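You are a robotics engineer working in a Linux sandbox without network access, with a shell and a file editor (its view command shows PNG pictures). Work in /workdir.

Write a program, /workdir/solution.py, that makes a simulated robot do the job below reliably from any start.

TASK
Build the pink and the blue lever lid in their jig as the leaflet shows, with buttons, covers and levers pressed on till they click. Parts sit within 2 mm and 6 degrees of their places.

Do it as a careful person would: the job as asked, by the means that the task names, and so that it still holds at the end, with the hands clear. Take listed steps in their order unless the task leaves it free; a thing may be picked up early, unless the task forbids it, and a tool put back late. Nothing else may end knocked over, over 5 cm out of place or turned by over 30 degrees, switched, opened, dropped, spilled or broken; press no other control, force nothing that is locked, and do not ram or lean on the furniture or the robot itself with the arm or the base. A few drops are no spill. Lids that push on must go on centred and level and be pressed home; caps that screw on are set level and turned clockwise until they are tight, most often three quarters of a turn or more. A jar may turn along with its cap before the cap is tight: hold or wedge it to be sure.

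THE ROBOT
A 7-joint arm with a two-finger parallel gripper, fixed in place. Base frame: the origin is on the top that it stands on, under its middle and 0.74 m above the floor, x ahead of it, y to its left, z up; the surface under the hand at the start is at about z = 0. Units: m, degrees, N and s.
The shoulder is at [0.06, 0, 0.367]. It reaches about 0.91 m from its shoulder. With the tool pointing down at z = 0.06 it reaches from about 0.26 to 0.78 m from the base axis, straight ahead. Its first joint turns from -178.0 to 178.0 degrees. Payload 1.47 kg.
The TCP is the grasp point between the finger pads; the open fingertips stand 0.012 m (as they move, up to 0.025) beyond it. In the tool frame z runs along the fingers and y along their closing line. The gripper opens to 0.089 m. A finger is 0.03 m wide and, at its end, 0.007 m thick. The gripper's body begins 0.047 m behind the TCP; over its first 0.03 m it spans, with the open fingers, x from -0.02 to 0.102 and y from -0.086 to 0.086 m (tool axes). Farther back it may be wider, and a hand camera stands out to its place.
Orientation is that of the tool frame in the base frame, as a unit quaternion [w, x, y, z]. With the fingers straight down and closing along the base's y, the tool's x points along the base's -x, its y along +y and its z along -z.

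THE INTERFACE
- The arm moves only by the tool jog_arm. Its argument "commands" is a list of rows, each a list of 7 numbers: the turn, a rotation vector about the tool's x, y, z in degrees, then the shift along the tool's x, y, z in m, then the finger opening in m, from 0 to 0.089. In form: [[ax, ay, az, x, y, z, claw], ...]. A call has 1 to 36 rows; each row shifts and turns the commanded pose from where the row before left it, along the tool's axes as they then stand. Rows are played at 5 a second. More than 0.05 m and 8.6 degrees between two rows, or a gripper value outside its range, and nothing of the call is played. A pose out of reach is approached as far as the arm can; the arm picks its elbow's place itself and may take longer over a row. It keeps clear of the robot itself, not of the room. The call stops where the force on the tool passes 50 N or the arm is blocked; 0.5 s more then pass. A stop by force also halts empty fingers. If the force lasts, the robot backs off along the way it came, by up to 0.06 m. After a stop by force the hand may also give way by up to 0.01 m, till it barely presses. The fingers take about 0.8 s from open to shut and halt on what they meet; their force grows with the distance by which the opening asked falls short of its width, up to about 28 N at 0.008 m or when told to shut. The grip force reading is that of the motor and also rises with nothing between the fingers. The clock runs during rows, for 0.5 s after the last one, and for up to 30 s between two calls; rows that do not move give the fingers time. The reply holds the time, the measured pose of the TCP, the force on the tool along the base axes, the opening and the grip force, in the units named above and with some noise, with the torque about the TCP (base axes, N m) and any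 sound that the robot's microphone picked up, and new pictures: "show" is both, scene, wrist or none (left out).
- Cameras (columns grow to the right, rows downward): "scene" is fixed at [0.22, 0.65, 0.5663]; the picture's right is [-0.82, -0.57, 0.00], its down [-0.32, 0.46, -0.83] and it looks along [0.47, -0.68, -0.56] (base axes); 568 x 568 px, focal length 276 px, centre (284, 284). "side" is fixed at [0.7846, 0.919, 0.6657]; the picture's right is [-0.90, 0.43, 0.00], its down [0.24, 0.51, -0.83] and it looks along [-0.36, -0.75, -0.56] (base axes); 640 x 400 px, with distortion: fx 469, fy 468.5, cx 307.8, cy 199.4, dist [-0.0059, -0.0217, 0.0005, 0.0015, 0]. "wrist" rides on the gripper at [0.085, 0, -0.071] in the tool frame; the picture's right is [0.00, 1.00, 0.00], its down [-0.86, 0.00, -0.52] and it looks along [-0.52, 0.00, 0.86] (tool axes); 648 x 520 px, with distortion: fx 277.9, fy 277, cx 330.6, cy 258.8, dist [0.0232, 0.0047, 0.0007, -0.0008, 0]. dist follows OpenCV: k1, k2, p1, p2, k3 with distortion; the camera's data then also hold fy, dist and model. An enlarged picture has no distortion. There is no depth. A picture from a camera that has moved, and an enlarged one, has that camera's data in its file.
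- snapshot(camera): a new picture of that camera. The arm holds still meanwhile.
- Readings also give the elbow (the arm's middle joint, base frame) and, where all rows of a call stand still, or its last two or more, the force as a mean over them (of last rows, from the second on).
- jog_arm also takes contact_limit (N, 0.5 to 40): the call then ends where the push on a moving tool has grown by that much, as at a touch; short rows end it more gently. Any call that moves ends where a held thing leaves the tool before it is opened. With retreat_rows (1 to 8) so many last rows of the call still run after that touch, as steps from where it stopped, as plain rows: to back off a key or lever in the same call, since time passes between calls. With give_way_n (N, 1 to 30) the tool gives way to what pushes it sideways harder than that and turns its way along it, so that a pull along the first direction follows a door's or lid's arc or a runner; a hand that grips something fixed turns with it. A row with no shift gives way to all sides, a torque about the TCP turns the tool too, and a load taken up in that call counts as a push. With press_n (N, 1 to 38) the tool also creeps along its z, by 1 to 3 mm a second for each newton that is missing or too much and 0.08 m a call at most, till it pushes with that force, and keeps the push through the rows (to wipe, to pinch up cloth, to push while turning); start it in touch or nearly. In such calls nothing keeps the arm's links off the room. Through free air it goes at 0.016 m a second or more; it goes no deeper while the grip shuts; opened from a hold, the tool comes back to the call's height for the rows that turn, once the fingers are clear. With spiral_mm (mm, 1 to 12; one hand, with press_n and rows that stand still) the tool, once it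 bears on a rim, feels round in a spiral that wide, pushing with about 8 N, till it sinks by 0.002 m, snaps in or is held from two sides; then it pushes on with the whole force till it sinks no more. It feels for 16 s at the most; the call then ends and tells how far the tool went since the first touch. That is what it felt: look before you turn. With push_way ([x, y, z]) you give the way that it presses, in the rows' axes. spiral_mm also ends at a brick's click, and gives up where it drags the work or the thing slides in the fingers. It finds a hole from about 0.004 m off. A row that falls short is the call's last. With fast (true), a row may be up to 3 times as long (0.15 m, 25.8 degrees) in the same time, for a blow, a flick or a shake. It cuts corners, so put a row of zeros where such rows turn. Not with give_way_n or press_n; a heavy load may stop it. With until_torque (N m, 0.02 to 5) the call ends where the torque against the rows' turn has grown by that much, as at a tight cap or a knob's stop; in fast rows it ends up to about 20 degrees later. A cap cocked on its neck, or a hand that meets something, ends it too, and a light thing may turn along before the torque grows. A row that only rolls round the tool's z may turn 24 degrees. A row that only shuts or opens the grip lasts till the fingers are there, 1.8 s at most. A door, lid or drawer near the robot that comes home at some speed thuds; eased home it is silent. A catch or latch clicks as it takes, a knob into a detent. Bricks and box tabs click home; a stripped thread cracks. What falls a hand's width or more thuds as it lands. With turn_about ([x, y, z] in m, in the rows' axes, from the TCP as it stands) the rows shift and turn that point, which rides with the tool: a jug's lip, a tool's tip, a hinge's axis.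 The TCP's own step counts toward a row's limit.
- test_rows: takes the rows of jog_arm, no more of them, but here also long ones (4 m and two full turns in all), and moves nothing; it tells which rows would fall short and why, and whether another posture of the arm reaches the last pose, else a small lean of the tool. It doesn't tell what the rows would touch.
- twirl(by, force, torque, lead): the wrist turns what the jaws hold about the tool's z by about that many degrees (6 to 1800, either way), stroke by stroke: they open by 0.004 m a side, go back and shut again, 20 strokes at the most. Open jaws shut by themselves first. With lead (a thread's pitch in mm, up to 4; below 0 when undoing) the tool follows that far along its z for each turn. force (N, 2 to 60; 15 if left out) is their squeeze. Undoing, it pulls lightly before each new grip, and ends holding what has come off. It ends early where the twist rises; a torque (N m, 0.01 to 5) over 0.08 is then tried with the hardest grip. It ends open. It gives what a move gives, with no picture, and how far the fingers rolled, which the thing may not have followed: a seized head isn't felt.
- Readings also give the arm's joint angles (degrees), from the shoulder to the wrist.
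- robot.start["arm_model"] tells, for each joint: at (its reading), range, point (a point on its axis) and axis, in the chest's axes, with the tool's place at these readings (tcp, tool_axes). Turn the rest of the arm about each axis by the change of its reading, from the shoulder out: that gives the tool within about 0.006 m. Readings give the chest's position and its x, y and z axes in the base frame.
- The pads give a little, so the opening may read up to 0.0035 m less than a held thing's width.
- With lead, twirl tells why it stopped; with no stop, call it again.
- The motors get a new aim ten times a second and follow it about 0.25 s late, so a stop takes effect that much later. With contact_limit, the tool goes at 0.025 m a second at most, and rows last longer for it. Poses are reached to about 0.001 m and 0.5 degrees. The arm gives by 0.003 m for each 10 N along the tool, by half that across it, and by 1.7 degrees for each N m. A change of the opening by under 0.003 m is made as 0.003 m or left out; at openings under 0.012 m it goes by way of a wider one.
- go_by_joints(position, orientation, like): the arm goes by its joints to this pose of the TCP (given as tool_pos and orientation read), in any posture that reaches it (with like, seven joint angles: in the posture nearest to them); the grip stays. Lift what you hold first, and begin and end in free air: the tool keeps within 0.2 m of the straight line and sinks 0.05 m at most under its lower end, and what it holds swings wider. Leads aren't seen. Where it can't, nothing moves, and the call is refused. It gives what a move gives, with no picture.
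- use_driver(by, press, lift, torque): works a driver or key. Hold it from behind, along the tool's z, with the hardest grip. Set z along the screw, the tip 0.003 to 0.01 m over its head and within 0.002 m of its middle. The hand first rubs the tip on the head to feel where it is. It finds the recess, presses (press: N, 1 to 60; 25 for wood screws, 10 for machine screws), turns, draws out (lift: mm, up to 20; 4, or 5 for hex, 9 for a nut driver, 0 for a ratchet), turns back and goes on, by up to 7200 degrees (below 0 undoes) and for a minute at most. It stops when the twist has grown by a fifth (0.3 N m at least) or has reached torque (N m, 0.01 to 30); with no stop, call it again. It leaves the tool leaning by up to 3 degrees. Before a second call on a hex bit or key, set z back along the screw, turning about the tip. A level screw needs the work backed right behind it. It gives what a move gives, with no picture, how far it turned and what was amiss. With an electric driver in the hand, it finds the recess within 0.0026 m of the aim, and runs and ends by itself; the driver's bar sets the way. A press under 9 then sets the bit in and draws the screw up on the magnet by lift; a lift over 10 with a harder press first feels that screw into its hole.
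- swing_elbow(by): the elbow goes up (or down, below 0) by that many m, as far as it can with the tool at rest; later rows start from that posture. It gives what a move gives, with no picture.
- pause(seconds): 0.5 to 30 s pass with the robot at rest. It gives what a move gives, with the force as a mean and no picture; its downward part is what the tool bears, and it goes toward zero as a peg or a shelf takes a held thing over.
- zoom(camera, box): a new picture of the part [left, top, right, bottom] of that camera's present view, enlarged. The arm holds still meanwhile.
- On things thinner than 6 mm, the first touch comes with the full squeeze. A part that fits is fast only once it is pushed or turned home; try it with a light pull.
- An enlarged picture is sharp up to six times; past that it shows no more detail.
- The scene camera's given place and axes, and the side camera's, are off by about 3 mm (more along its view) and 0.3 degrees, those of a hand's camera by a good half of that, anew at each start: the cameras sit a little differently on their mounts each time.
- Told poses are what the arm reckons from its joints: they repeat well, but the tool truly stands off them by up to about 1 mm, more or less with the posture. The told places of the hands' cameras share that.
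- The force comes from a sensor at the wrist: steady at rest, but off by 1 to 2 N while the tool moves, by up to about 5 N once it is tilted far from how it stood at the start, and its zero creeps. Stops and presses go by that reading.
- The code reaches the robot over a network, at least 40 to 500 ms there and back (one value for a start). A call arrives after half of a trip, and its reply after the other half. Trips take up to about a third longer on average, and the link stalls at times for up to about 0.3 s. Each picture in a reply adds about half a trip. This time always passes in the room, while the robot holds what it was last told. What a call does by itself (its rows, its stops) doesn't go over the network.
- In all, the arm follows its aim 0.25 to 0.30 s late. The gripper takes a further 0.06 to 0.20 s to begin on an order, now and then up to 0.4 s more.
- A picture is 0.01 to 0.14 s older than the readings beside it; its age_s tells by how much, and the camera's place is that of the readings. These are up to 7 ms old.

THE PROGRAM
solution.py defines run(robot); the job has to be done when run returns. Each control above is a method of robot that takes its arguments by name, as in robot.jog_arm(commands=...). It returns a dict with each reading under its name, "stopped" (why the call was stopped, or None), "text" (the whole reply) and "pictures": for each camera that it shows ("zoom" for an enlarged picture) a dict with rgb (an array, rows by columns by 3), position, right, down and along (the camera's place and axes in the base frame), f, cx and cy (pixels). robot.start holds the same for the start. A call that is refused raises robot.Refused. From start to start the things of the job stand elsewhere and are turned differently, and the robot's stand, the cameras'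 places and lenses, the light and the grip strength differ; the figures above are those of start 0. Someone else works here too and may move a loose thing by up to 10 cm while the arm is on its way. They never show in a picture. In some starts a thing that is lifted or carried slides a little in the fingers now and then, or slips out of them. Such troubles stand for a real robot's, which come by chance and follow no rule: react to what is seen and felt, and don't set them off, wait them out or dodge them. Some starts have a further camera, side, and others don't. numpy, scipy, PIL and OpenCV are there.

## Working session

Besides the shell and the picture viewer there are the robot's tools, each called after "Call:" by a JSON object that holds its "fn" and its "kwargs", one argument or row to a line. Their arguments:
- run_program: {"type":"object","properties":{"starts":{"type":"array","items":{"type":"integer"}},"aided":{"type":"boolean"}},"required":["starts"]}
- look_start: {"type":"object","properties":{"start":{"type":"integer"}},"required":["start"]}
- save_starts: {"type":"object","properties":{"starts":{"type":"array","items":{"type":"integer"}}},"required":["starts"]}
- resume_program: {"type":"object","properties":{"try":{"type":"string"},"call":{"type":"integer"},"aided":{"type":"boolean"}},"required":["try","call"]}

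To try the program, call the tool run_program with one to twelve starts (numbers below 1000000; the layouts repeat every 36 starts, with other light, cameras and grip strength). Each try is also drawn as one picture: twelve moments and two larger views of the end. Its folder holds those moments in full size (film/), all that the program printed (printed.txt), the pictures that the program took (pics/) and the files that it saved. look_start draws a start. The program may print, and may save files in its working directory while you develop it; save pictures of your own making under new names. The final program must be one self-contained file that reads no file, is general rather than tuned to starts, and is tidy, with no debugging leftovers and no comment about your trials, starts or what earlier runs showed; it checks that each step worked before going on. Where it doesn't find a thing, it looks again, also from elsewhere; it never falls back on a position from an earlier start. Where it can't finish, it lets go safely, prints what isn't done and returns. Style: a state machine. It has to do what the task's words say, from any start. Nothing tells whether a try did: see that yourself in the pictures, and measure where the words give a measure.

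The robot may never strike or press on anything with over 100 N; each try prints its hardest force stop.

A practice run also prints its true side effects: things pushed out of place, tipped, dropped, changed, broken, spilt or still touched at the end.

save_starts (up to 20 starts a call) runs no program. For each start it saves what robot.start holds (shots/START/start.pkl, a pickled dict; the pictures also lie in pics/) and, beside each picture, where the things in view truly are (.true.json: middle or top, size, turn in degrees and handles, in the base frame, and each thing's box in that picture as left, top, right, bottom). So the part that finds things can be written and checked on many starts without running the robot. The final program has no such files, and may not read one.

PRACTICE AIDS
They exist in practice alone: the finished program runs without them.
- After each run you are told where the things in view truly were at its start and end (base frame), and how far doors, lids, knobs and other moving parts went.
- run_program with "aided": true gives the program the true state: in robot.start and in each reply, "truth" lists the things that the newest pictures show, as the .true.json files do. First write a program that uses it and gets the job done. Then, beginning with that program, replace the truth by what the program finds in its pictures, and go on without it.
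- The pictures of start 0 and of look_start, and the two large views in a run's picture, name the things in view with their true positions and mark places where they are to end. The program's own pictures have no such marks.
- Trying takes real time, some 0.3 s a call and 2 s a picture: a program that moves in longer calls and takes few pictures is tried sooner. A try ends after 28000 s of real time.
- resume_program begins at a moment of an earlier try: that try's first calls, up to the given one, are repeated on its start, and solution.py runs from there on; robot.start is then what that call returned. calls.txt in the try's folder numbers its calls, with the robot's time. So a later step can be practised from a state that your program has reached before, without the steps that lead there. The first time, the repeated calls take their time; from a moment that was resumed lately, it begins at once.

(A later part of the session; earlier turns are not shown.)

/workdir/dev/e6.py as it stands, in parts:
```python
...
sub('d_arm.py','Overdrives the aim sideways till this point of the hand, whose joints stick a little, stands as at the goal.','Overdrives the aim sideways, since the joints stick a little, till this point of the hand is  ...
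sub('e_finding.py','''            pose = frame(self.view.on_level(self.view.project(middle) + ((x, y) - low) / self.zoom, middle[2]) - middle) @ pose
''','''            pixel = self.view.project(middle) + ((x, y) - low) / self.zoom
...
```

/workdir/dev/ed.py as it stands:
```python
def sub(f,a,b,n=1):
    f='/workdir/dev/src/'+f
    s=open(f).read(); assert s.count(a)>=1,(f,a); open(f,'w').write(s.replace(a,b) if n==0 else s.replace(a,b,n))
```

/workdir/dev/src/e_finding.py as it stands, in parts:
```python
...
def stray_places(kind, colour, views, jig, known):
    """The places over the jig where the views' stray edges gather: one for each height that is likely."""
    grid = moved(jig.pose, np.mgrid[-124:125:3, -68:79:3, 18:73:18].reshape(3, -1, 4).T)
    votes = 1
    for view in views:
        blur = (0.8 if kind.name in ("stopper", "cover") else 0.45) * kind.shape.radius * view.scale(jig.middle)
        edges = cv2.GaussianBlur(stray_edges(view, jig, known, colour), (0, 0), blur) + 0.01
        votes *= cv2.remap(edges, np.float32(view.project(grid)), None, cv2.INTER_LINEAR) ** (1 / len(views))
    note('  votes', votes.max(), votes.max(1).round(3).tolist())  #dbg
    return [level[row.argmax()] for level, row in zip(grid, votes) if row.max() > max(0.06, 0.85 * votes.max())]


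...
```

```bash
cd /workdir/dev; grep -E -A0 "STATE|perched|TROUBLE|^plan|leaned|^insert|seated|pressed|way|view" ../runs/082_start138/log.txt | grep -v '^--' | cut -c1-170 | head -20; grep -B1 -m1 "^leaned" ../runs/082_start138/log.txt | cut -c1-150;  grep -E "STATE|TROUBLE|leaned|^insert|seated|pressed" ../runs/080_start138/log.txt | tail -18 | cut -c1-150
```

```text
STATE straighten lever pink 378 s call 406
STATE lean_back lever pink 378 s call 406
leaned [-0.1  0.2 -1.4  0.1 -6.8 -0.1] 344.48241474071676
STATE release lever pink 384 s call 407
STATE verify lever pink 386 s call 409
   view 65
seated [-0.9  1.1 -0.3 -0.1 -5.9 -0.8] 0.56 247
STATE press lever pink 387 s call 411
pressed 1 force 16.7 [ 0.5  0.8 -1. ]
STATE next_step lever pink 406 s call 422
STATE <lambda> 406 s call 422
   t586.7 [ 23.9 345.1  83.3  -1.6  -0.6 111.4] J [  29.   12.   -4.  155.   -3.   13. -108.] F [-0.2 -0.9  0.7] g17.9   
leaned [-0.1  0.2 -1.4  0.1 -6.8 -0.1] 344.48241474071676
STATE insert lever blue 565 s call 542
insert 0 height 62.5 off [-0.9  0.4  1.3  0.   0.  -0.1]
STATE straighten lever blue 574 s call 546
STATE lean_back lever blue 574 s call 546
leaned [-0.3 -0.7 -1.  -0.2 -7.  -0.3] 246.0659913134333
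STATE release lever blue 578 s call 547
STATE verify lever blue 580 s call 549
seated [-1.   0.3 -0.7 -0.  -5.1 -0.5] 0.62 217
STATE press lever blue 581 s call 551
pressed 0 force 36.2 [ 0.5  0.1 -0.9]
TROUBLE it did not click 
STATE recover lever blue 612 s call 567
STATE verify lever blue 613 s call 569
seated [ 0.1 -0.1 -0.1  0.2 -6.2 -0.1] 0.57 279
STATE press lever blue 614 s call 571
pressed 1 force 25.4 [ 0.6  0.6 -1.1]
STATE next_step lever blue 631 s call 582
STATE <lambda> 631 s call 582
```

```bash
cd /workdir/dev; n=$(grep -n "STATE choose spring blue" ../runs/077_start135/log.txt | head -1 | cut -d: -f1); tail -n +$n ../runs/077_start135/log.txt | grep -E "STATE|perched|TROUBLE|^plan|seen|coil|follow|way" | sed -n '1,60p' | sed -E 's/; (valve|seal|stopper|button|cover|lever|rest)[^;]*//g' | cut -c1-210
```

```text
STATE choose spring blue 391 s call 202
plan spring [ 368.1  163.4    0.    -0.    -0.  -120. ] [ 27.9 348.8  30.9  -0.   -0.   82.1] open 26.5 cost 0.1 True
STATE approach spring blue 392 s call 202
  seen spring wire [368.1 162.1  -0.    0.    0.    0. ] (177, 0.89, 1.0, 0.45) w4.0; doubts
plan spring [368.1 162.1  -0.    0.    0.    0. ] [ 27.8 348.2  30.9  -0.   -0.   82.2] open 26.5 cost 0.0 True
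STATE grasp spring blue 397 s call 207
STATE carry spring blue 401 s call 211
TROUBLE a move ended early (the held thing left the tool; the commanded pose is now the measured one) 
STATE recover spring blue 406 s call 214
STATE search_jig spring blue 407 s call 215
  perched [-42.  -24.3  30.9 -91.3  48.4  87.6] 90 0.40 216
STATE choose spring blue 418 s call 224
STATE inspect spring blue 427 s call 224
  follow [ 289.1 -280.8   30.9  110.    34.9 -112.8] 0.35
STATE choose spring blue 436 s call 228
TROUBLE the hand cannot get at it 
STATE recover spring blue 453 s call 228
STATE search_jig spring blue 460 s call 229
  perched [-49.7 -10.5  30.6  45.5  82.3 -44.8] 91 0.40 175
STATE choose spring blue 472 s call 239
STATE inspect spring blue 480 s call 239
  follow [ 275.5 -289.    30.6  -25.5   88.2   25.2] 0.36
STATE choose spring blue 487 s call 243
TROUBLE the hand cannot get at it 
STATE recover spring blue 503 s call 243
STATE search_jig spring blue 510 s call 244
  perched [-41.4 -24.2  32.1 -90.8  51.2  92. ] 89 0.36 238
STATE choose spring blue 522 s call 254
STATE inspect spring blue 531 s call 254
  follow [ 289.  -279.9   32.1  108.5   30.9 -110. ] 0.16
TROUBLE it is not where it seemed to be 
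STATE recover spring blue 541 s call 258
STATE search_jig spring blue 541 s call 259
  perched [-51.1 -11.2  28.   63.7  81.7 -48.3] 99 0.52 80
STATE choose spring blue 553 s call 269
  seen cover blue [ 310.5 -467.5   -0.     0.     0.   -85.7] (3323, 0.88, 1.0, 0.66) w1.4; spring wire [ 357.7 -261.3    5.8  -38.7  -93.4  -80.2] (89, 0.42, 1.0, 0.33) w1.5; doubts [ 407. -538.]
plan spring [ 357.7 -261.3    5.8  -38.7  -93.4  -80.2] [-40.9 392.2  31.   15.7  23.2 -34.1] open 26.5 cost 30.5 False
STATE approach spring blue 560 s call 272
  seen spring wire [ 359.  -260.6    5.8  -29.8  -94.4  -72.9] (100, 0.47, 1.0, 0.28) w4.0; doubts
  coil [ 356.5 -256.3   -0.     0.     0.   -30. ] 0.17 0.06; [ 359.2 -261.     5.8   -4.6 -106.   -94.2] 0.28 0.23;
plan spring [ 359.2 -261.     5.8   -4.6 -106.   -94.2] [-40.8 392.7  31.   11.5  25.5 -24.2] open 26.5 cost 28.8 False
STATE grasp spring blue 572 s call 281
STATE set_down spring blue 576 s call 285
  way Turnover(lean=np.int64(52), roll=0, tilt=np.int64(0), cost=np.float64(13.455186419309564))
  seen spring wire [ 408.6 -446.7   -0.     0.     0.    30. ] (155, 0.86, 1.0, 0.46) w4.0; doubts
STATE choose spring blue 587 s call 292
plan spring [ 408.6 -446.7   -0.     0.     0.    30. ] [-52.  566.7  30.9  -0.    0.  -48. ] open 26.5 cost 0.8 True
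STATE approach spring blue 587 s call 292
  seen spring wire [ 408.5 -446.1   -0.     0.     0.   150. ] (169, 0.85, 1.0, 0.42) w4.0; doubts
plan spring [ 408.5 -446.1   -0.     0.     0.   150. ] [-52.  566.1  30.9  -0.    0.  -48. ] open 26.5 cost 0.0 True
STATE grasp spring blue 592 s call 296
STATE carry spring blue 596 s call 299
STATE line_up spring blue 599 s call 301
STATE insert spring blue 600 s call 303
STATE release spring blue 603 s call 305
STATE verify spring blue 605 s call 307
STATE next_step spring blue 607 s call 309
STATE choose button pink 607 s call 309
plan button [ 379.1 -391.4    0.     0.     0.     0. ] [-50.8 505.   27.4  -0.    0.  -49.2] open 28 cost 0.1 True
STATE approach button pink 607 s call 309
```

```bash
cd /workdir/runs; for d in 07[3-9]_start*; do grep -E "^STATE search_jig|  votes|  perched" $d/log.txt 2>/dev/null | awk -v d=$d '/^STATE/{k=$3" "$4} /votes/{v=$2} /perched/{printf "%s %s votes %.2f %s\n", d,k,v,$0}'; done | sort -k2,2 -s | sed 's/  perched//' | cut -c1-120; cd ../dev; grep -E "view" ../runs/077_start135/log.txt | head -0; grep -A40 "STATE search_jig" ../runs/077_start135/log.txt | grep "view" | head -3
```

```text
075_start11 button pink votes 0.42  [ 14.8 -25.3  12.5   0.4  -0.3 -45.3] 1 0.62 318
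075_start11 button blue votes 0.43  [-15.   31.7  12.2  -0.1   0.3  16. ] 0 0.69 340
075_start13 button pink votes 0.26  [92.6 50.5 12.9 -0.5  1.1 14.9] 1 0.58 347
075_start13 button blue votes 0.30  [  0.3 -38.8  12.2   1.    0.4 -44.1] 1 0.64 340
077_start137 button pink votes 0.11  [ 46.  -24.9  21.5 -48.9  66.2  55.6] 78 0.81 35
077_start138 button blue votes 0.19  [ 55.    0.4  50.1  -1.    1.4 -43.9] 2 0.61 277
075_start11 cover pink votes 0.19  [ -7.9 -59.7   7.6  12.7  11.6 -84. ] 16 0.60 1822
075_start11 cover blue votes 0.19  [-11.8  14.5  36.6 -81.6 -59.1 -87.7] 88 0.18 1318
075_start11 cover blue votes 0.19  [-11.4  13.9  38.2 -82.9 -55.5 -84.6] 88 0.18 1382
075_start11 cover blue votes 0.19  [-15.9   1.6  39.4 -80.4 -54.3 -88.3] 85 0.20 1442
075_start13 cover pink votes 0.15  [ 32.3 -46.3  69.2 -72.6 -60.5 -82.1] 84 0.17 1372
075_start13 cover pink votes 0.15  [ 32.3 -46.3  68.9 -73.1 -59.8 -81. ] 84 0.17 1358
075_start13 cover pink votes 0.15  [ 34.5 -46.8  69.2 -74.3 -56.8 -78.4] 84 0.16 1352
075_start13 cover pink votes 0.15  [ 32.9 -46.3  69.1 -74.7 -56.6 -78.1] 84 0.16 1360
076_start14 cover pink votes 0.13  [ -6.4 -43.9  39.3  88.4 -23.6  23.3] 91 0.21 1708
076_start14 cover blue votes 0.11  [-51.6  54.4  27.6 -83.1  45.1  43.9] 91 0.17 1490
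076_start14 cover blue votes 0.11  [-53.9  54.5  25.9 -81.8  48.5  47.1] 92 0.19 1514
076_start14 cover blue votes 0.11  [-52.6  54.7  25.3 -53.1 -92.3 -90. ] 92 0.21 1564
076_start14 cover blue votes 0.11  [-51.6  54.7  24.9 -82.4  46.5  45.2] 91 0.20 1554
076_start14 cover blue votes 0.11  [-52.8  54.5  25.9 -52.8 -92.3 -90.3] 91 0.21 1564
076_start14 cover blue votes 0.11  [-56.1  54.5  27.  -36.2 107.3 104.4] 92 0.18 1554
076_start16 cover pink votes 0.07  [  53.7    0.6   32.2 -101.8  126.2  -39. ] 150 0.37 900
076_start16 cover blue votes 0.13  [-51.1  98.8   0.   -0.5   0.9 117.3] 1 0.60 1410
076_start16 lever pink votes 0.14  [-10.6  55.1  12.6 -22.4 -11.1 -57.6] 24 0.59 932
076_start16 lever blue votes 0.14  [-145.6   26.     2.9   -7.6   -2.7 -167.9] 5 0.65 496
076_start16 lever blue votes 0.13  [-144.7   26.4    4.9   -8.6   16.  -167.5] 12 0.51 480
076_start16 lever blue votes 0.12  [ 51.5  83.    7.8  26.6 172.4  -4. ] 174 0.55 874
079_start130 lever pink votes 0.06  [ 60.3  37.4  44.2 -53.1 -56.5 -73. ] 71 0.48 736
075_start10 seal pink votes 0.32  [ 10.8 -32.8  12.9  -1.2   0.4 -45.4] 1 0.56 786
075_start10 seal blue votes 0.29  [ 51.2  56.8  10.4 -30.4  24.   74.4] 36 0.56 802
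075_start11 seal pink votes 0.32  [ 50.2  57.8   9.9 -18.9  38.8 123.7] 35 0.63 796
075_start11 seal blue votes 0.35  [ -0.3 -31.8  12.5   0.2   1.2 135. ] 1 0.67 795
075_start12 seal pink votes 0.20  [-77.7  36.4  21.6 -19.2 -27.3 -41.8] 33 0.56 794
075_start12 seal blue votes 0.16  [31.2 48.7 12.3 -0.2  0.3 15.2] 0 0.63 772
075_start13 seal pink votes 0.26  [-50.   56.6  11.5 -20.2  42.2 122.2] 38 0.59 795
075_start13 seal blue votes 0.32  [   2.7   43.3   12.3   -0.5    1.  -166.3] 1 0.60 795
075_start8 seal pink votes 0.26  [-22.2  37.   19.2 -11.5  23.8  53.5] 25 0.64 804
075_start8 seal blue votes 0.32  [ -4.8  41.3  11.5   0.5   1.1 -30.7] 1 0.63 780
075_start9 seal pink votes 0.29  [102.9  27.4  10.7  -1.7  33.8  -6.9] 34 0.54 784
075_start9 seal pink votes 0.31  [104.5  30.9   9.1  -1.6  31.5  -7.1] 32 0.62 798
075_start9 seal blue votes 0.12  [ 35.9  36.   21.5 -36.3  24.2 128.5] 35 0.51 812
075_start11 spring pink votes 0.49  [-15.8 -29.6  14.4  64.9  64.8 -70.6] 84 0.44 313
075_start11 spring blue votes 0.42  [-9.1 47.4 12.5  2.2  0.8 74.4] 2 0.54 354
075_start12 spring pink votes 0.70  [ -3.   30.   17.1  87.4  46.  -99.8] 83 0.48 336
075_start12 spring blue votes 0.15  [-60.   35.6  52.7  71.7  88.5 -54.4] 107 0.30 342
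075_start12 spring blue votes 0.13  [-68.3  20.2  38.7  46.5 101.2 -38.1] 108 0.22 194
075_start12 spring blue votes 0.13  [-65.4 -19.9  47.3 -63.6 104.7  37. ] 119 0.25 302
075_start12 spring blue votes 0.14  [-61.9  34.9  54.1  70.6  89.3 -51.4] 108 0.30 344
075_start12 spring blue votes 0.13  [ -59.    -7.5   40.3   62.3   36.9 -104.3] 61 0.27 314
075_start13 spring pink votes 0.47  [  6.5  -6.3  27.4 174.2  25.1  -7.9] 174 0.40 302
075_start13 spring blue votes 0.50  [  9.3 -27.4  27.7 174.   23.6 -17.3] 168 0.38 346
076_start14 spring pink votes 0.09  [-77.6  15.3  29.1  23.8  96.8 -32.1] 98 0.46 94
076_start14 spring blue votes 0.07  [ -15.6    1.7   44.2  100.5   -3.1 -139.5] 71 0.28 341
076_start14 spring blue votes 0.08  [ -66.8   13.4   36.9   86.4   -5.5 -148.3] 60 0.27 310
076_start15 spring pink votes 0.67  [ -5.4 -22.9  17.1 -44.3  82.4  43.9] 91 0.48 319
076_start15 spring blue votes 0.33  [-77.9  46.8  17.3 -43.1  86.1  40.6] 94 0.36 331
076_start15 spring blue votes 0.34  [-77.3  46.5  19.1 -43.4  85.6  41.4] 93 0.36 328
076_start15 spring blue votes 0.34  [-77.6  46.9  18.6 -44.4  87.8  40.3] 96 0.34 336
076_start16 spring pink votes 0.39  [  22.6   46.    29.1  -68.8 -166.1   -0.4] 180 0.60 323
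076_start16 spring blue votes 0.33  [-23.8  48.3  14.3   0.8   0.5  74.6] 1 0.57 353
076_start17 spring pink votes 0.40  [-23.8  38.6   9.5 -53.1  58.4  80.2] 71 0.41 272
076_start17 spring blue votes 0.39  [-24.9  37.5  11.7 -59.6  49.2  66.5] 72 0.37 310
076_start17 spring blue votes 0.41  [-24.   53.5  12.8  80.2  85.4 -63.1] 108 0.44 212
076_start17 spring blue votes 0.40  [-24.3  53.2  14.4  80.7  85.9 -62. ] 109 0.42 270
077_start135 spring blue votes 0.10  [-42.  -24.3  30.9 -91.3  48.4  87.6] 90 0.40 216
077_start135 spring blue votes 0.11  [-49.7 -10.5  30.6  45.5  82.3 -44.8] 91 0.40 175
077_start135 spring blue votes 0.10  [-41.4 -24.2  32.1 -90.8  51.2  92. ] 89 0.36 238
077_start135 spring blue votes 0.10  [-51.1 -11.2  28.   63.7  81.7 -48.3] 99 0.52 80
075_start10 stopper pink votes 0.23  [  1.3 -29.8  31.  -82.4  55.5  86.4] 87 0.12 890
075_start10 stopper pink votes 0.24  [  0.2 -32.7  26.1 -82.4  64.6  77.3] 94 0.11 800
075_start10 stopper pink votes 0.24  [  0.2 -32.8  26.5 -82.2  65.1  76.8] 94 0.12 800
075_start10 stopper pink votes 0.23  [-11.3 -21.7  51.9  54.  120.7 -28.1] 129 0.18 1308
075_start11 stopper pink votes 0.24  [-22.3  87.9   1.2  -0.7   0.3 -45.1] 1 0.53 1312
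075_start11 stopper blue votes 0.28  [ 13.2  70.1   7.6 -14.2  12.3  75.1] 17 0.54 1450
075_start12 stopper pink votes 0.30  [-142.    25.1   36.8  -33.1   81.7   35.2] 86 0.33 600
075_start12 stopper blue votes 0.24  [ 11.7  36.1  19.8 -22.6   4.5 134.4] 18 0.62 1462
075_start13 stopper pink votes 0.26  [-77.2  66.3   8.8  -9.9  21.5 129.1] 19 0.53 1298
075_start13 stopper blue votes 0.21  [  2.7  53.6   6.4  13.4  16.6 -46.5] 21 0.27 1362
075_start8 stopper pink votes 0.20  [ 24.2  37.8  20.2 -23.3  16.6 145.2] 21 0.55 1474
075_start8 stopper blue votes 0.20  [ -6.   12.5  11.9  -9.7   8.3 -89.5] 12 0.36 1398
075_start8 stopper blue votes 0.20  [ -6.1  12.4  12.  -10.4   8.2 -89.3] 12 0.35 1394
075_start8 stopper blue votes 0.20  [ -5.6  12.8  11.7  -8.9   7.8 -89.5] 11 0.34 1396
075_start9 stopper pink votes 0.30  [-115.9  -25.2   25.3  126.6    4.3 -127. ] 90 0.56 926
075_start9 stopper blue votes 0.17  [-12.9   1.   19.  -39.1  96.8  31.8] 102 0.18 716
075_start9 stopper blue votes 0.17  [  -6.9    7.9   13.7   11.5   20.7 -101.4] 21 0.25 1400
075_start9 stopper blue votes 0.17  [-10.2   5.7  22.2   4.6  22.9 -42.9] 23 0.27 1518
076_start14 stopper pink votes 0.15  [-10.1  -9.6  21.4 -14.1  21.  -89.7] 23 0.45 1450
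076_start14 stopper blue votes 0.15  [-21.7 -29.5  21.8  10.4  21.6 -31.6] 24 0.52 1478
076_start15 stopper pink votes 0.14  [-10.4   8.2  21.4 -12.8  19.6 -44.4] 23 0.51 1448
076_start15 stopper blue votes 0.13  [  -3.     5.8   26.5    0.8    0.5 -164.2] 1 0.50 1366
076_start16 stopper pink votes 0.18  [-28.5 -63.5   8.4  15.3   6.3 -45. ] 16 0.59 1456
076_start16 stopper blue votes 0.16  [-104.8  -50.6    8.3   21.     4.5 -106.4] 18 0.56 1158
076_start17 stopper pink votes 0.19  [ 19.6 -61.2   7.   15.6   7.1 -48. ] 17 0.59 1490
076_start17 stopper blue votes 0.15  [-8.8 27.7 19.5  0.6 19.3 70.7] 18 0.49 1484
077_start133 stopper blue votes 0.06  [-105.7   -4.5   84.    60.9   33.4 -130.7] 54 0.20 294
075_start10 valve pink votes 0.15  [  0.2  39.2  13.6   0.5   0.  -45.1] 1 0.42 819
075_start10 valve blue votes 0.15  [ -5.1  22.2  17.1  67.4 164.   -2.8] 177 0.47 488
075_start10 valve blue votes 0.12  [ -15.     0.6   29.5  123.3   10.3 -121.6] 91 0.44 740
075_start10 valve blue votes 0.12  [-55.5   0.2  16.1  66.  163.4   2.8] 176 0.49 432
075_start11 valve pink votes 0.17  [ 20.6  34.8  20.3 -30.1   5.6 104.7] 26 0.56 916
075_start11 valve blue votes 0.17  [  1.1 -38.2  12.1  -0.3   0.2 -45.3] 0 0.64 750
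075_start12 valve pink votes 0.18  [ -8.5  26.   12.9  -0.    0.3 -44.8] 0 0.52 804
075_start12 valve blue votes 0.20  [-70.8  78.9   0.8  -0.    0.2 -44.8] 0 0.65 903
075_start13 valve pink votes 0.17  [-27.1 -68.1  18.3  94.8  75.  -67. ] 110 0.74 656
075_start13 valve blue votes 0.13  [-23.8  36.8  19.8 -19.   19.   17.9] 27 0.58 918
075_start8 valve pink votes 0.17  [  0.1  -4.5  12.4  -0.3  -0.3 -90.1] 0 0.54 734
075_start8 valve blue votes 0.15  [ -88.5  -33.1   20.5   34.    10.3 -124.6] 29 0.71 780
075_start9 valve pink votes 0.16  [  2.   29.2  12.4  -0.3  -0.1 -45. ] 0 0.54 830
075_start9 valve blue votes 0.15  [ -2.9  13.9  12.3  -0.3   0.  -45. ] 0 0.53 777
   view 41
   view 42
   view 43
```

```bash
cd /workdir/dev; python3 - <<'EOF'
from ed import sub
sub('e_finding.py', """    return [level[row.argmax()] for level, row in zip(grid, votes) if row.max() > max(0.06, 0.85 * votes.max())]""",
"""    least = max(0.22 if kind.name == "spring" else 0.06, 0.85 * votes.max())
    return [level[row.argmax()] for level, row in zip(grid, votes) if row.max() > least]""")
EOF
awk 'length>120 && !/#dbg/' src/*.py; python3 build.py; python3 smoke.py | wc -l
```

```text
40
```

Call:
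{"fn": "run_program", "kwargs": {
  "starts": [141,142,143,144,145,146,147,148,149,150,151,152]
}}

```text
start 141: the program ran to its end; ended at 604 s after 434 calls; force stops 0; side effects: none; picture: runs/083_start141/film.png
truly, at the start (base frame, m): lid valve middle [0.567, -0.32, 0.023], turned -162.0 degrees; valve seal middle [0.422, -0.364, 0.006], turned -100.0 degrees; lid stopper middle [0.493, -0.367, 0.012], turned 148.0 degrees; valve spring middle [0.552, -0.383, 0.008], turned 70.0 degrees; lid valve middle [0.339, -0.363, 0.023], turned -157.0 degrees; valve seal middle [0.095, -0.244, 0.006], turned -34.0 degrees; lid stopper middle [0.189, -0.242, 0.012], turned 118.0 degrees; valve spring middle [0.265, -0.362, 0.008], turned 81.0 degrees; valve button middle [0.611, -0.401, 0.006], turned 165.0 degrees; lid cover middle [0.651, -0.172, 0.014], turned 115.0 degrees; lid lever middle [0.427, -0.45, 0.005], turned 168.0 degrees; valve button middle [0.042, -0.31, 0.006], turned -142.0 degrees; lid cover middle [0.15, -0.413, 0.014], turned -165.0 degrees; lid lever middle [0.059, -0.513, 0.005], turned -135.0 degrees; leaflet middle [0.36, -0.579, 0.133], turned 180.0 degrees
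truly, at the end (base frame, m): lid valve middle [0.305, -0.265, 0.035], turned -176.0 degrees; valve seal middle [0.415, -0.265, 0.022], turned -90.0 degrees; lid stopper middle [0.414, -0.264, 0.032], turned 150.0 degrees; valve spring middle [0.305, -0.265, 0.041], turned 56.0 degrees; lid valve middle [0.415, -0.265, 0.035], turned -137.0 degrees; valve seal middle [0.306, -0.264, 0.022], turned -7.0 degrees; lid stopper middle [0.305, -0.265, 0.032], turned 127.0 degrees; valve spring middle [0.415, -0.264, 0.041], turned 95.0 degrees; valve button middle [0.415, -0.265, 0.056], turned 165.0 degrees; lid cover middle [0.414, -0.266, 0.052], turned -90.0 degrees; lid lever middle [0.415, -0.245, 0.063], turned -90.0 degrees; valve button middle [0.305, -0.265, 0.056], turned -92.0 degrees; lid cover middle [0.305, -0.267, 0.052], turned -89.0 degrees; lid lever middle [0.305, -0.245, 0.063], turned -89.0 degrees; leaflet middle [0.36, -0.579, 0.133], turned 180.0 degrees
Both lids are built.

start 142: the program ran to its end; ended at 748 s after 483 calls; force stops 0; side effects: none; picture: runs/083_start142/film.png
truly, at the start (base frame, m): lid valve middle [0.813, 0.278, 0.023], turned 153.0 degrees; valve seal middle [0.56, 0.009, 0.006], turned -55.0 degrees; lid stopper middle [0.669, 0.209, 0.012], turned -52.0 degrees; valve spring middle [0.624, 0.049, 0.008], turned 100.0 degrees; lid valve middle [0.394, -0.081, 0.023], turned 83.0 degrees; valve seal middle [0.46, -0.055, 0.006], turned -148.0 degrees; lid stopper middle [0.644, 0.104, 0.012], turned 42.0 degrees; valve spring middle [0.428, -0.118, 0.008], turned 88.0 degrees; valve button middle [0.582, 0.124, 0.006], turned -126.0 degrees; lid cover middle [0.499, 0.247, 0.014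], turned 34.0 degrees; lid lever middle [0.589, -0.017, 0.005], turned -90.0 degrees; valve button middle [0.484, -0.008, 0.006], turned 89.0 degrees; lid cover middle [0.38, -0.179, 0.014], turned -140.0 degrees; lid lever middle [0.237, -0.336, 0.005], turned -146.0 degrees; leaflet middle [0.628, -0.19, 0.133], turned -135.0 degrees
truly, at the end (base frame, m): lid valve middle [0.367, -0.007, 0.035], turned 72.0 degrees; valve seal middle [0.367, -0.006, 0.022], turned -62.0 degrees; lid stopper middle [0.445, 0.071, 0.032], turned -58.0 degrees; valve spring middle [0.367, -0.007, 0.041], turned 92.0 degrees; lid valve middle [0.445, 0.07, 0.035], turned 114.0 degrees; valve seal middle [0.445, 0.071, 0.022], turned -128.0 degrees; lid stopper middle [0.367, -0.007, 0.032], turned 25.0 degrees; valve spring middle [0.445, 0.071, 0.041], turned 121.0 degrees; valve button middle [0.367, -0.007, 0.056], turned -144.0 degrees; lid cover middle [0.446, 0.069, 0.052], turned -45.0 degrees; lid lever middle [0.431, 0.085, 0.063], turned -45.0 degrees; valve button middle [0.445, 0.07, 0.056], turned 106.0 degrees; lid cover middle [0.368, -0.008, 0.052], turned -46.0 degrees; lid lever middle [0.353, 0.007, 0.063], turned -45.0 degrees; leaflet middle [0.628, -0.19, 0.133], turned -135.0 degrees
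lever of the pink lid: it did not click
Both lids are built.

start 143: the program ran to its end; ended at 811 s after 547 calls; force stops 0; side effects: none; picture: runs/083_start143/film.png
truly, at the start (base frame, m): lid valve middle [0.433, 0.476, 0.023], turned -139.0 degrees; valve seal middle [0.289, 0.649, 0.006], turned -37.0 degrees; lid stopper middle [0.143, 0.605, 0.012], turned 170.0 degrees; valve spring middle [0.307, 0.599, 0.008], turned 52.0 degrees; lid valve middle [0.43, 0.399, 0.023], turned 56.0 degrees; valve seal middle [0.27, 0.117, 0.006], turned -111.0 degrees; lid stopper middle [0.416, 0.308, 0.012], turned 48.0 degrees; valve spring middle [0.493, 0.017, 0.008], turned -82.0 degrees; valve button middle [0.352, 0.456, 0.006], turned -123.0 degrees; lid cover middle [0.403, 0.574, 0.014], turned 30.0 degrees; lid lever middle [0.392, 0.714, 0.005], turned 142.0 degrees; valve button middle [0.349, 0.214, 0.006], turned -35.0 degrees; lid cover middle [0.412, 0.137, 0.014], turned -91.0 degrees; lid lever middle [0.278, 0.211, 0.005], turned 73.0 degrees
truly, at the end (base frame, m): lid valve middle [0.265, 0.305, 0.035], turned -135.0 degrees; valve seal middle [0.265, 0.305, 0.022], turned -52.0 degrees; lid stopper middle [0.265, 0.414, 0.032], turned 151.0 degrees; valve spring middle [0.265, 0.414, 0.041], turned 43.0 degrees; lid valve middle [0.265, 0.414, 0.035], turned 74.0 degrees; valve seal middle [0.265, 0.414, 0.022], turned -82.0 degrees; lid stopper middle [0.265, 0.305, 0.032], turned 54.0 degrees; valve button middle [0.265, 0.414, 0.056], turned -115.0 degrees; lid cover middle [0.267, 0.414, 0.052], turned 0.0 degrees; lid lever middle [0.245, 0.414, 0.063], turned 0.0 degrees; valve button middle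 [0.265, 0.305, 0.056], turned -16.0 degrees; lid cover middle [0.267, 0.305, 0.052], turned -1.0 degrees; lid lever middle [0.246, 0.305, 0.063], turned -1.0 degrees; leaflet middle [0.579, 0.36, 0.133], turned -90.0 degrees
seal of the blue lid: a move ended early (the held thing left the tool; the commanded pose is now the measured one)
spring of the blue lid: the fingers did not close on it
spring of the blue lid: it is no longer where it was
cover of the blue lid: it did not click
lever of the pink lid: it did not click
Both lids are built.

start 144: the program ran to its end; ended at 627 s after 451 calls; force stops 0; side effects: none; picture: runs/083_start144/film.png
truly, at the start (base frame, m): lid valve middle [0.65, 0.378, 0.023], turned -139.0 degrees; valve seal middle [0.38, 0.101, 0.006], turned 64.0 degrees; lid stopper middle [0.519, 0.257, 0.012], turned 29.0 degrees; valve spring middle [0.729, 0.387, 0.008], turned 50.0 degrees; lid valve middle [0.511, 0.139, 0.023], turned -179.0 degrees; valve seal middle [0.432, 0.152, 0.006], turned -2.0 degrees; lid stopper middle [0.333, -0.265, 0.012], turned -71.0 degrees; valve spring middle [0.289, 0.047, 0.008], turned -4.0 degrees; valve button middle [0.484, 0.306, 0.006], turned 60.0 degrees; lid cover middle [0.762, 0.223, 0.014], turned -172.0 degrees; lid lever middle [0.555, 0.38, 0.005], turned -49.0 degrees; valve button middle [0.439, 0.02, 0.006], turned -149.0 degrees; lid cover middle [0.323, -0.031, 0.014], turned 142.0 degrees; lid lever middle [0.466, 0.062, 0.005], turned -44.0 degrees; leaflet middle [0.593, -0.013, 0.133], turned -135.0 degrees
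truly, at the end (base frame, m): lid valve middle [0.332, 0.17, 0.035], turned -141.0 degrees; valve seal middle [0.331, 0.17, 0.022], turned 79.0 degrees; lid stopper middle [0.409, 0.247, 0.032], turned 31.0 degrees; valve spring middle [0.332, 0.169, 0.041], turned -1.0 degrees; lid valve middle [0.41, 0.248, 0.035], turned -164.0 degrees; valve seal middle [0.41, 0.248, 0.022], turned 14.0 degrees; lid stopper middle [0.332, 0.169, 0.032], turned 3.0 degrees; valve spring middle [0.409, 0.247, 0.041], turned 21.0 degrees; valve button middle [0.41, 0.248, 0.056], turned 55.0 degrees; lid cover middle [0.411, 0.246, 0.052], turned -46.0 degrees; lid lever middle [0.396, 0.261, 0.063], turned -46.0 degrees; valve button middle [0.332, 0.17, 0.056], turned -122.0 degrees; lid cover middle [0.333, 0.168, 0.052], turned -45.0 degrees; lid lever middle [0.318, 0.183, 0.063], turned -45.0 degrees; leaflet middle [0.593, -0.013, 0.133], turned -135.0 degrees
Both lids are built.

start 145: the program ran to its end; ended at 1022 s after 580 calls; force stops 0; side effects: none; picture: runs/083_start145/film.png
truly, at the start (base frame, m): lid valve middle [0.403, 0.577, 0.023], turned 159.0 degrees; valve seal middle [0.423, 0.427, 0.006], turned 51.0 degrees; lid stopper middle [0.341, 0.461, 0.012], turned -25.0 degrees; valve spring middle [0.442, 0.711, 0.008], turned -91.0 degrees; lid valve middle [0.339, 0.203, 0.023], turned 123.0 degrees; valve seal middle [0.347, 0.013, 0.006], turned -146.0 degrees; lid stopper middle [0.43, 0.247, 0.012], turned 110.0 degrees; valve spring middle [0.412, 0.328, 0.008], turned -145.0 degrees; valve button middle [0.32, 0.601, 0.006], turned -166.0 degrees; lid cover middle [0.141, 0.633, 0.014], turned 80.0 degrees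; lid lever middle [0.238, 0.539, 0.005], turned 115.0 degrees; valve button middle [0.556, -0.01, 0.006], turned 137.0 degrees; lid cover middle [0.254, 0.075, 0.014], turned 21.0 degrees; lid lever middle [0.444, 0.035, 0.008], turned -83.0 degrees; leaflet middle [0.578, 0.398, 0.133], turned -90.0 degrees
truly, at the end (base frame, m): lid valve middle [0.264, 0.305, 0.035], turned 155.0 degrees; valve seal middle [0.264, 0.414, 0.022], turned 65.0 degrees; lid stopper middle [0.265, 0.414, 0.032], turned -17.0 degrees; valve spring middle [0.264, 0.305, 0.041], turned -12.0 degrees; lid valve middle [0.264, 0.415, 0.035], turned 158.0 degrees; valve seal middle [0.265, 0.305, 0.022], turned -95.0 degrees; lid stopper middle [0.264, 0.305, 0.032], turned -159.0 degrees; valve spring middle [0.264, 0.414, 0.041], turned -145.0 degrees; valve button middle [0.264, 0.415, 0.056], turned -164.0 degrees; lid cover middle [0.267, 0.414, 0.052], turned -1.0 degrees; lid lever middle [0.245, 0.415, 0.063], turned -1.0 degrees; valve button middle [0.264, 0.305, 0.056], turned -164.0 degrees; lid cover middle [0.266, 0.305, 0.052], turned -1.0 degrees; lid lever middle [0.245, 0.305, 0.063], turned -1.0 degrees; leaflet middle [0.578, 0.398, 0.133], turned -90.0 degrees
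stopper of the blue lid: a move ended early (the held thing left the tool; the commanded pose is now the measured one)
Both lids are built.

start 146: the program ran to its end; ended at 778 s after 564 calls; force stops 0; side effects: none; picture: runs/083_start146/film.png
truly, at the start (base frame, m): lid valve middle [0.69, 0.204, 0.023], turned 62.0 degrees; valve seal middle [0.377, 0.192, 0.006], turned -124.0 degrees; lid stopper middle [0.597, 0.29, 0.012], turned -170.0 degrees; valve spring middle [0.567, -0.03, 0.008], turned -35.0 degrees; lid valve middle [0.441, -0.087, 0.023], turned 110.0 degrees; valve seal middle [0.506, -0.038, 0.006], turned -163.0 degrees; lid stopper middle [0.388, -0.184, 0.012], turned 161.0 degrees; valve spring middle [0.363, -0.115, 0.008], turned 15.0 degrees; valve button middle [0.609, 0.073, 0.006], turned -57.0 degrees; lid cover middle [0.756, 0.005, 0.014], turned -109.0 degrees; lid lever middle [0.472, 0.129, 0.005], turned 69.0 degrees; valve button middle [0.295, -0.383, 0.006], turned -139.0 degrees; lid cover middle [0.306, -0.267, 0.014], turned 143.0 degrees; lid lever middle [0.261, -0.318, 0.018], turned -45.0 degrees; leaflet middle [0.593, -0.225, 0.133], turned -135.0 degrees
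truly, at the end (base frame, m): lid valve middle [0.333, -0.042, 0.035], turned 30.0 degrees; valve seal middle [0.332, -0.043, 0.022], turned 65.0 degrees; lid stopper middle [0.409, 0.036, 0.032], turned 162.0 degrees; valve spring middle [0.333, -0.042, 0.041], turned -39.0 degrees; lid valve middle [0.41, 0.036, 0.035], turned 126.0 degrees; valve seal middle [0.41, 0.036, 0.022], turned -149.0 degrees; lid stopper middle [0.333, -0.042, 0.032], turned -174.0 degrees; valve spring middle [0.409, 0.035, 0.041], turned 40.0 degrees; valve button middle [0.41, 0.036, 0.056], turned -63.0 degrees; lid cover middle [0.411, 0.034, 0.052], turned -47.0 degrees; lid lever middle [0.396, 0.05, 0.063], turned -47.0 degrees; valve button middle [0.333, -0.042, 0.056], turned -95.0 degrees; lid cover middle [0.334, -0.044, 0.052], turned -44.0 degrees; lid lever middle [0.319, -0.028, 0.063], turned -45.0 degrees; leaflet middle [0.593, -0.225, 0.133], turned -135.0 degrees
seal of the blue lid: a move ended early (the held thing left the tool; the commanded pose is now the measured one)
spring of the blue lid: the fingers did not close on it
spring of the blue lid: it is no longer where it was
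Both lids are built.

start 147: the program ran to its end; ended at 664 s after 475 calls; force stops 0; side effects: none; picture: runs/083_start147/film.png
truly, at the start (base frame, m): lid valve middle [0.654, 0.371, 0.023], turned -8.0 degrees; valve seal middle [0.522, 0.195, 0.006], turned 137.0 degrees; lid stopper middle [0.564, 0.04, 0.012], turned 2.0 degrees; valve spring middle [0.622, 0.14, 0.008], turned -156.0 degrees; lid valve middle [0.509, -0.031, 0.023], turned 104.0 degrees; valve seal middle [0.438, -0.169, 0.006], turned 13.0 degrees; lid stopper middle [0.374, -0.123, 0.012], turned -46.0 degrees; valve spring middle [0.279, 0.043, 0.008], turned -74.0 degrees; valve button middle [0.845, 0.064, 0.006], turned 88.0 degrees; lid cover middle [0.558, 0.307, 0.014], turned -76.0 degrees; lid lever middle [0.734, 0.212, 0.005], turned -3.0 degrees; lid cover middle [0.381, -0.253, 0.014], turned -109.0 degrees; lid lever middle [0.343, -0.347, 0.005], turned 150.0 degrees
truly, at the end (base frame, m): lid valve middle [0.367, -0.007, 0.035], turned -45.0 degrees; valve seal middle [0.444, 0.071, 0.022], turned 120.0 degrees; lid stopper middle [0.444, 0.071, 0.032], turned 0.0 degrees; valve spring middle [0.367, -0.007, 0.041], turned -173.0 degrees; lid valve middle [0.445, 0.071, 0.035], turned 117.0 degrees; valve seal middle [0.367, -0.007, 0.022], turned 38.0 degrees; lid stopper middle [0.367, -0.007, 0.032], turned -34.0 degrees; valve spring middle [0.445, 0.071, 0.042], turned -82.0 degrees; valve button middle [0.367, -0.007, 0.056], turned 42.0 degrees; lid cover middle [0.446, 0.069, 0.052], turned -48.0 degrees; lid lever middle [0.431, 0.085, 0.063], turned -48.0 degrees; lid cover middle [0.368, -0.008, 0.052], turned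 -48.0 degrees; lid lever middle [0.354, 0.008, 0.063], turned -48.0 degrees; leaflet middle [0.679, -0.141, 0.133], turned -136.0 degrees
button of the blue lid: the hand cannot get at it
lever of the blue lid: it did not click
Both lids are built.

start 148: the program ran to its end; ended at 971 s after 480 calls; force stops 0; side effects: none; picture: runs/083_start148/film.png
truly, at the start (base frame, m): lid valve middle [0.367, -0.339, 0.023], turned -120.0 degrees; valve seal middle [0.444, -0.061, 0.006], turned 158.0 degrees; lid stopper middle [0.474, -0.331, 0.012], turned -103.0 degrees; valve spring middle [0.478, -0.259, 0.008], turned -40.0 degrees; lid valve middle [0.104, -0.164, 0.023], turned 121.0 degrees; valve seal middle [0.267, -0.304, 0.006], turned -123.0 degrees; lid stopper middle [0.193, -0.324, 0.012], turned -170.0 degrees; valve spring middle [0.124, -0.225, 0.008], turned 92.0 degrees; valve button middle [0.751, -0.306, 0.006], turned -37.0 degrees; lid cover middle [0.59, -0.201, 0.014], turned -44.0 degrees; lid lever middle [0.265, -0.368, 0.005], turned 75.0 degrees; valve button middle [0.08, -0.288, 0.006], turned -13.0 degrees; lid cover middle [0.097, -0.352, 0.014], turned -175.0 degrees; lid lever middle [0.019, -0.393, 0.006], turned -110.0 degrees; leaflet middle [0.31, -0.529, 0.133], turned 180.0 degrees
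truly, at the end (base frame, m): lid valve middle [0.365, -0.214, 0.035], turned -110.0 degrees; valve seal middle [0.255, -0.215, 0.022], turned 119.0 degrees; lid stopper middle [0.365, -0.214, 0.032], turned -103.0 degrees; valve spring middle [0.365, -0.214, 0.041], turned -45.0 degrees; lid valve middle [0.255, -0.215, 0.035], turned 108.0 degrees; valve seal middle [0.365, -0.214, 0.022], turned -102.0 degrees; lid stopper middle [0.255, -0.214, 0.032], turned -150.0 degrees; valve spring middle [0.255, -0.214, 0.041], turned 112.0 degrees; valve button middle [0.255, -0.215, 0.056], turned -59.0 degrees; lid cover middle [0.365, -0.216, 0.052], turned -89.0 degrees; lid lever middle [0.365, -0.195, 0.063], turned -89.0 degrees; valve button middle [0.365, -0.214, 0.056], turned 37.0 degrees; lid cover middle [0.255, -0.216, 0.052], turned -90.0 degrees; lid lever middle [0.255, -0.195, 0.063], turned -89.0 degrees; leaflet middle [0.31, -0.529, 0.133], turned 180.0 degrees
valve of the blue lid: it is no longer where it was
valve of the blue lid: the hand cannot get at it
Both lids are built.

start 149: the program ran to its end; ended at 870 s after 617 calls; force stops 0; side effects: none; picture: runs/083_start149/film.png
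truly, at the start (base frame, m): lid valve middle [0.365, 0.22, 0.023], turned 42.0 degrees; valve seal middle [0.536, 0.145, 0.006], turned -20.0 degrees; lid stopper middle [0.398, -0.064, 0.012], turned 55.0 degrees; valve spring middle [0.452, -0.007, 0.008], turned 163.0 degrees; lid valve middle [0.173, -0.104, 0.023], turned -86.0 degrees; valve seal middle [0.336, -0.027, 0.006], turned 8.0 degrees; lid stopper middle [0.29, -0.141, 0.012], turned -13.0 degrees; lid cover middle [0.607, 0.375, 0.014], turned 110.0 degrees; lid lever middle [0.479, 0.379, 0.01], turned -58.0 degrees; lid cover middle [0.448, 0.092, 0.014], turned -17.0 degrees; lid lever middle [0.192, -0.321, 0.005], turned -147.0 degrees; leaflet middle [0.522, -0.155, 0.133], turned -135.0 degrees
truly, at the end (base frame, m): lid valve middle [0.339, 0.107, 0.035], turned 20.0 degrees; valve seal middle [0.261, 0.028, 0.022], turned -27.0 degrees; lid stopper middle [0.338, 0.106, 0.032], turned 88.0 degrees; valve spring middle [0.26, 0.028, 0.041], turned 169.0 degrees; lid valve middle [0.261, 0.028, 0.035], turned -43.0 degrees; valve seal middle [0.339, 0.107, 0.022], turned 28.0 degrees; lid stopper middle [0.261, 0.028, 0.032], turned 24.0 degrees; lid cover middle [0.34, 0.105, 0.052], turned -46.0 degrees; lid lever middle [0.325, 0.12, 0.063], turned -46.0 degrees; lid cover middle [0.262, 0.027, 0.052], turned -41.0 degrees; lid lever middle [0.246, 0.041, 0.063], turned -41.0 degrees; leaflet middle [0.522, -0.155, 0.133], turned -135.0 degrees
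button of the blue lid: it is not where it seemed to be
button of the blue lid: it is not where it seemed to be
Both lids are built.

start 150: the program ran to its end; ended at 744 s after 526 calls; force stops 0; side effects: none; picture: runs/083_start150/film.png
truly, at the start (base frame, m): lid valve middle [0.579, 0.233, 0.023], turned -22.0 degrees; valve seal middle [0.436, 0.236, 0.006], turned -145.0 degrees; lid stopper middle [0.522, 0.026, 0.012], turned -147.0 degrees; valve spring middle [0.579, 0.159, 0.008], turned -153.0 degrees; lid valve middle [0.314, -0.232, 0.023], turned -59.0 degrees; valve seal middle [0.239, -0.059, 0.006], turned -128.0 degrees; lid stopper middle [0.377, -0.321, 0.012], turned -161.0 degrees; valve spring middle [0.356, -0.168, 0.008], turned -123.0 degrees; valve button middle [0.734, 0.11, 0.006], turned -35.0 degrees; lid cover middle [0.484, 0.35, 0.014], turned -76.0 degrees; lid lever middle [0.695, 0.256, 0.005], turned 108.0 degrees; valve button middle [0.38, -0.131, 0.006], turned 77.0 degrees; lid cover middle [0.43, -0.045, 0.014], turned 110.0 degrees; lid lever middle [0.272, -0.198, 0.006], turned -139.0 degrees; leaflet middle [0.604, -0.105, 0.133], turned -135.0 degrees
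truly, at the end (base frame, m): lid valve middle [0.41, 0.106, 0.035], turned -30.0 degrees; valve seal middle [0.409, 0.106, 0.022], turned -161.0 degrees; lid stopper middle [0.409, 0.106, 0.032], turned -134.0 degrees; valve spring middle [0.409, 0.106, 0.041], turned -158.0 degrees; lid valve middle [0.333, 0.028, 0.035], turned -21.0 degrees; valve seal middle [0.333, 0.028, 0.022], turned -99.0 degrees; lid stopper middle [0.333, 0.028, 0.032], turned -111.0 degrees; valve spring middle [0.333, 0.029, 0.041], turned -85.0 degrees; valve button middle [0.333, 0.028, 0.056], turned -32.0 degrees; lid cover middle [0.411, 0.105, 0.052], turned -45.0 degrees; lid lever middle [0.395, 0.12, 0.063], turned -45.0 degrees; valve button middle [0.41, 0.106, 0.056], turned 106.0 degrees; lid cover middle [0.334, 0.027, 0.052], turned -44.0 degrees; lid lever middle [0.318, 0.041, 0.063], turned -43.0 degrees; leaflet middle [0.604, -0.105, 0.133], turned -135.0 degrees
valve of the blue lid: it is no longer where it was
lever of the pink lid: a move ended early (the held thing left the tool; the commanded pose is now the measured one)
Both lids are built.

start 151: the program ran to its end; ended at 735 s after 480 calls; force stops 0; side effects: none; picture: runs/083_start151/film.png
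truly, at the start (base frame, m): lid valve middle [0.373, 0.147, 0.023], turned 64.0 degrees; valve seal middle [0.583, 0.342, 0.006], turned 141.0 degrees; lid stopper middle [0.522, 0.074, 0.012], turned 179.0 degrees; valve spring middle [0.467, 0.3, 0.008], turned -32.0 degrees; lid valve middle [0.373, -0.132, 0.023], turned -71.0 degrees; valve seal middle [0.308, -0.433, 0.006], turned -81.0 degrees; lid stopper middle [0.428, -0.035, 0.012], turned 8.0 degrees; valve spring middle [0.324, -0.19, 0.008], turned 166.0 degrees; valve button middle [0.436, 0.106, 0.006], turned -81.0 degrees; lid cover middle [0.732, 0.007, 0.014], turned -169.0 degrees; lid lever middle [0.666, 0.171, 0.005], turned -121.0 degrees; valve button middle [0.189, -0.051, 0.006], turned 112.0 degrees; lid cover middle [0.234, -0.172, 0.014], turned -46.0 degrees; lid lever middle [0.273, -0.329, 0.005], turned 79.0 degrees; leaflet middle [0.522, -0.225, 0.133], turned -135.0 degrees
truly, at the end (base frame, m): lid valve middle [0.262, -0.042, 0.035], turned 46.0 degrees; valve seal middle [0.262, -0.042, 0.022], turned 97.0 degrees; lid stopper middle [0.339, 0.036, 0.032], turned 173.0 degrees; valve spring middle [0.262, -0.043, 0.041], turned -155.0 degrees; lid valve middle [0.34, 0.036, 0.035], turned -47.0 degrees; valve seal middle [0.34, 0.036, 0.022], turned -24.0 degrees; lid stopper middle [0.262, -0.042, 0.032], turned -1.0 degrees; valve spring middle [0.339, 0.036, 0.041], turned -153.0 degrees; valve button middle [0.262, -0.042, 0.056], turned -91.0 degrees; lid cover middle [0.341, 0.034, 0.052], turned -45.0 degrees; lid lever middle [0.326, 0.05, 0.063], turned -45.0 degrees; valve button middle [0.34, 0.036, 0.056], turned 168.0 degrees; lid cover middle [0.264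, -0.044, 0.052], turned -46.0 degrees; lid lever middle [0.249, -0.028, 0.063], turned -46.0 degrees; leaflet middle [0.522, -0.225, 0.133], turned -135.0 degrees
seal of the pink lid: there is no free way to it
Both lids are built.

start 152: the program ran to its end; ended at 696 s after 450 calls; force stops 0; side effects: none; picture: runs/083_start152/film.png
truly, at the start (base frame, m): lid valve middle [0.358, 0.602, 0.023], turned -167.0 degrees; valve seal middle [0.425, 0.696, 0.006], turned 65.0 degrees; lid stopper middle [0.521, 0.515, 0.012], turned 168.0 degrees; valve spring middle [0.459, 0.496, 0.008], turned -137.0 degrees; lid valve middle [0.282, 0.004, 0.023], turned 82.0 degrees; valve seal middle [0.383, 0.266, 0.006], turned -24.0 degrees; lid stopper middle [0.411, 0.177, 0.012], turned 158.0 degrees; valve spring middle [0.353, 0.13, 0.008], turned -167.0 degrees; valve button middle [0.224, 0.46, 0.006], turned 103.0 degrees; lid cover middle [0.269, 0.599, 0.014], turned 142.0 degrees; lid lever middle [0.365, 0.453, 0.005], turned -167.0 degrees; valve button middle [0.424, 0.07, 0.006], turned -15.0 degrees; lid cover middle [0.521, -0.116, 0.014], turned -105.0 degrees; lid lever middle [0.309, 0.085, 0.005], turned -165.0 degrees
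truly, at the end (base frame, m): lid valve middle [0.264, 0.205, 0.035], turned 171.0 degrees; valve seal middle [0.264, 0.205, 0.022], turned -8.0 degrees; lid stopper middle [0.264, 0.314, 0.032], turned 179.0 degrees; valve spring middle [0.264, 0.205, 0.041], turned -145.0 degrees; lid valve middle [0.264, 0.314, 0.035], turned 137.0 degrees; valve seal middle [0.265, 0.314, 0.022], turned -7.0 degrees; lid stopper middle [0.264, 0.205, 0.032], turned 178.0 degrees; valve spring middle [0.264, 0.315, 0.041], turned -150.0 degrees; valve button middle [0.264, 0.314, 0.056], turned 92.0 degrees; lid cover middle [0.266, 0.314, 0.052], turned 1.0 degrees; lid lever middle [0.245, 0.314, 0.063], turned 1.0 degrees; valve button middle [0.264, 0.205, 0.056], turned 16.0 degrees; lid cover middle [0.266, 0.205, 0.052], turned 0.0 degrees; lid lever middle [0.245, 0.205, 0.063], turned 0.0 degrees; leaflet middle [0.572, 0.233, 0.133], turned -90.0 degrees
Both lids are built.
```

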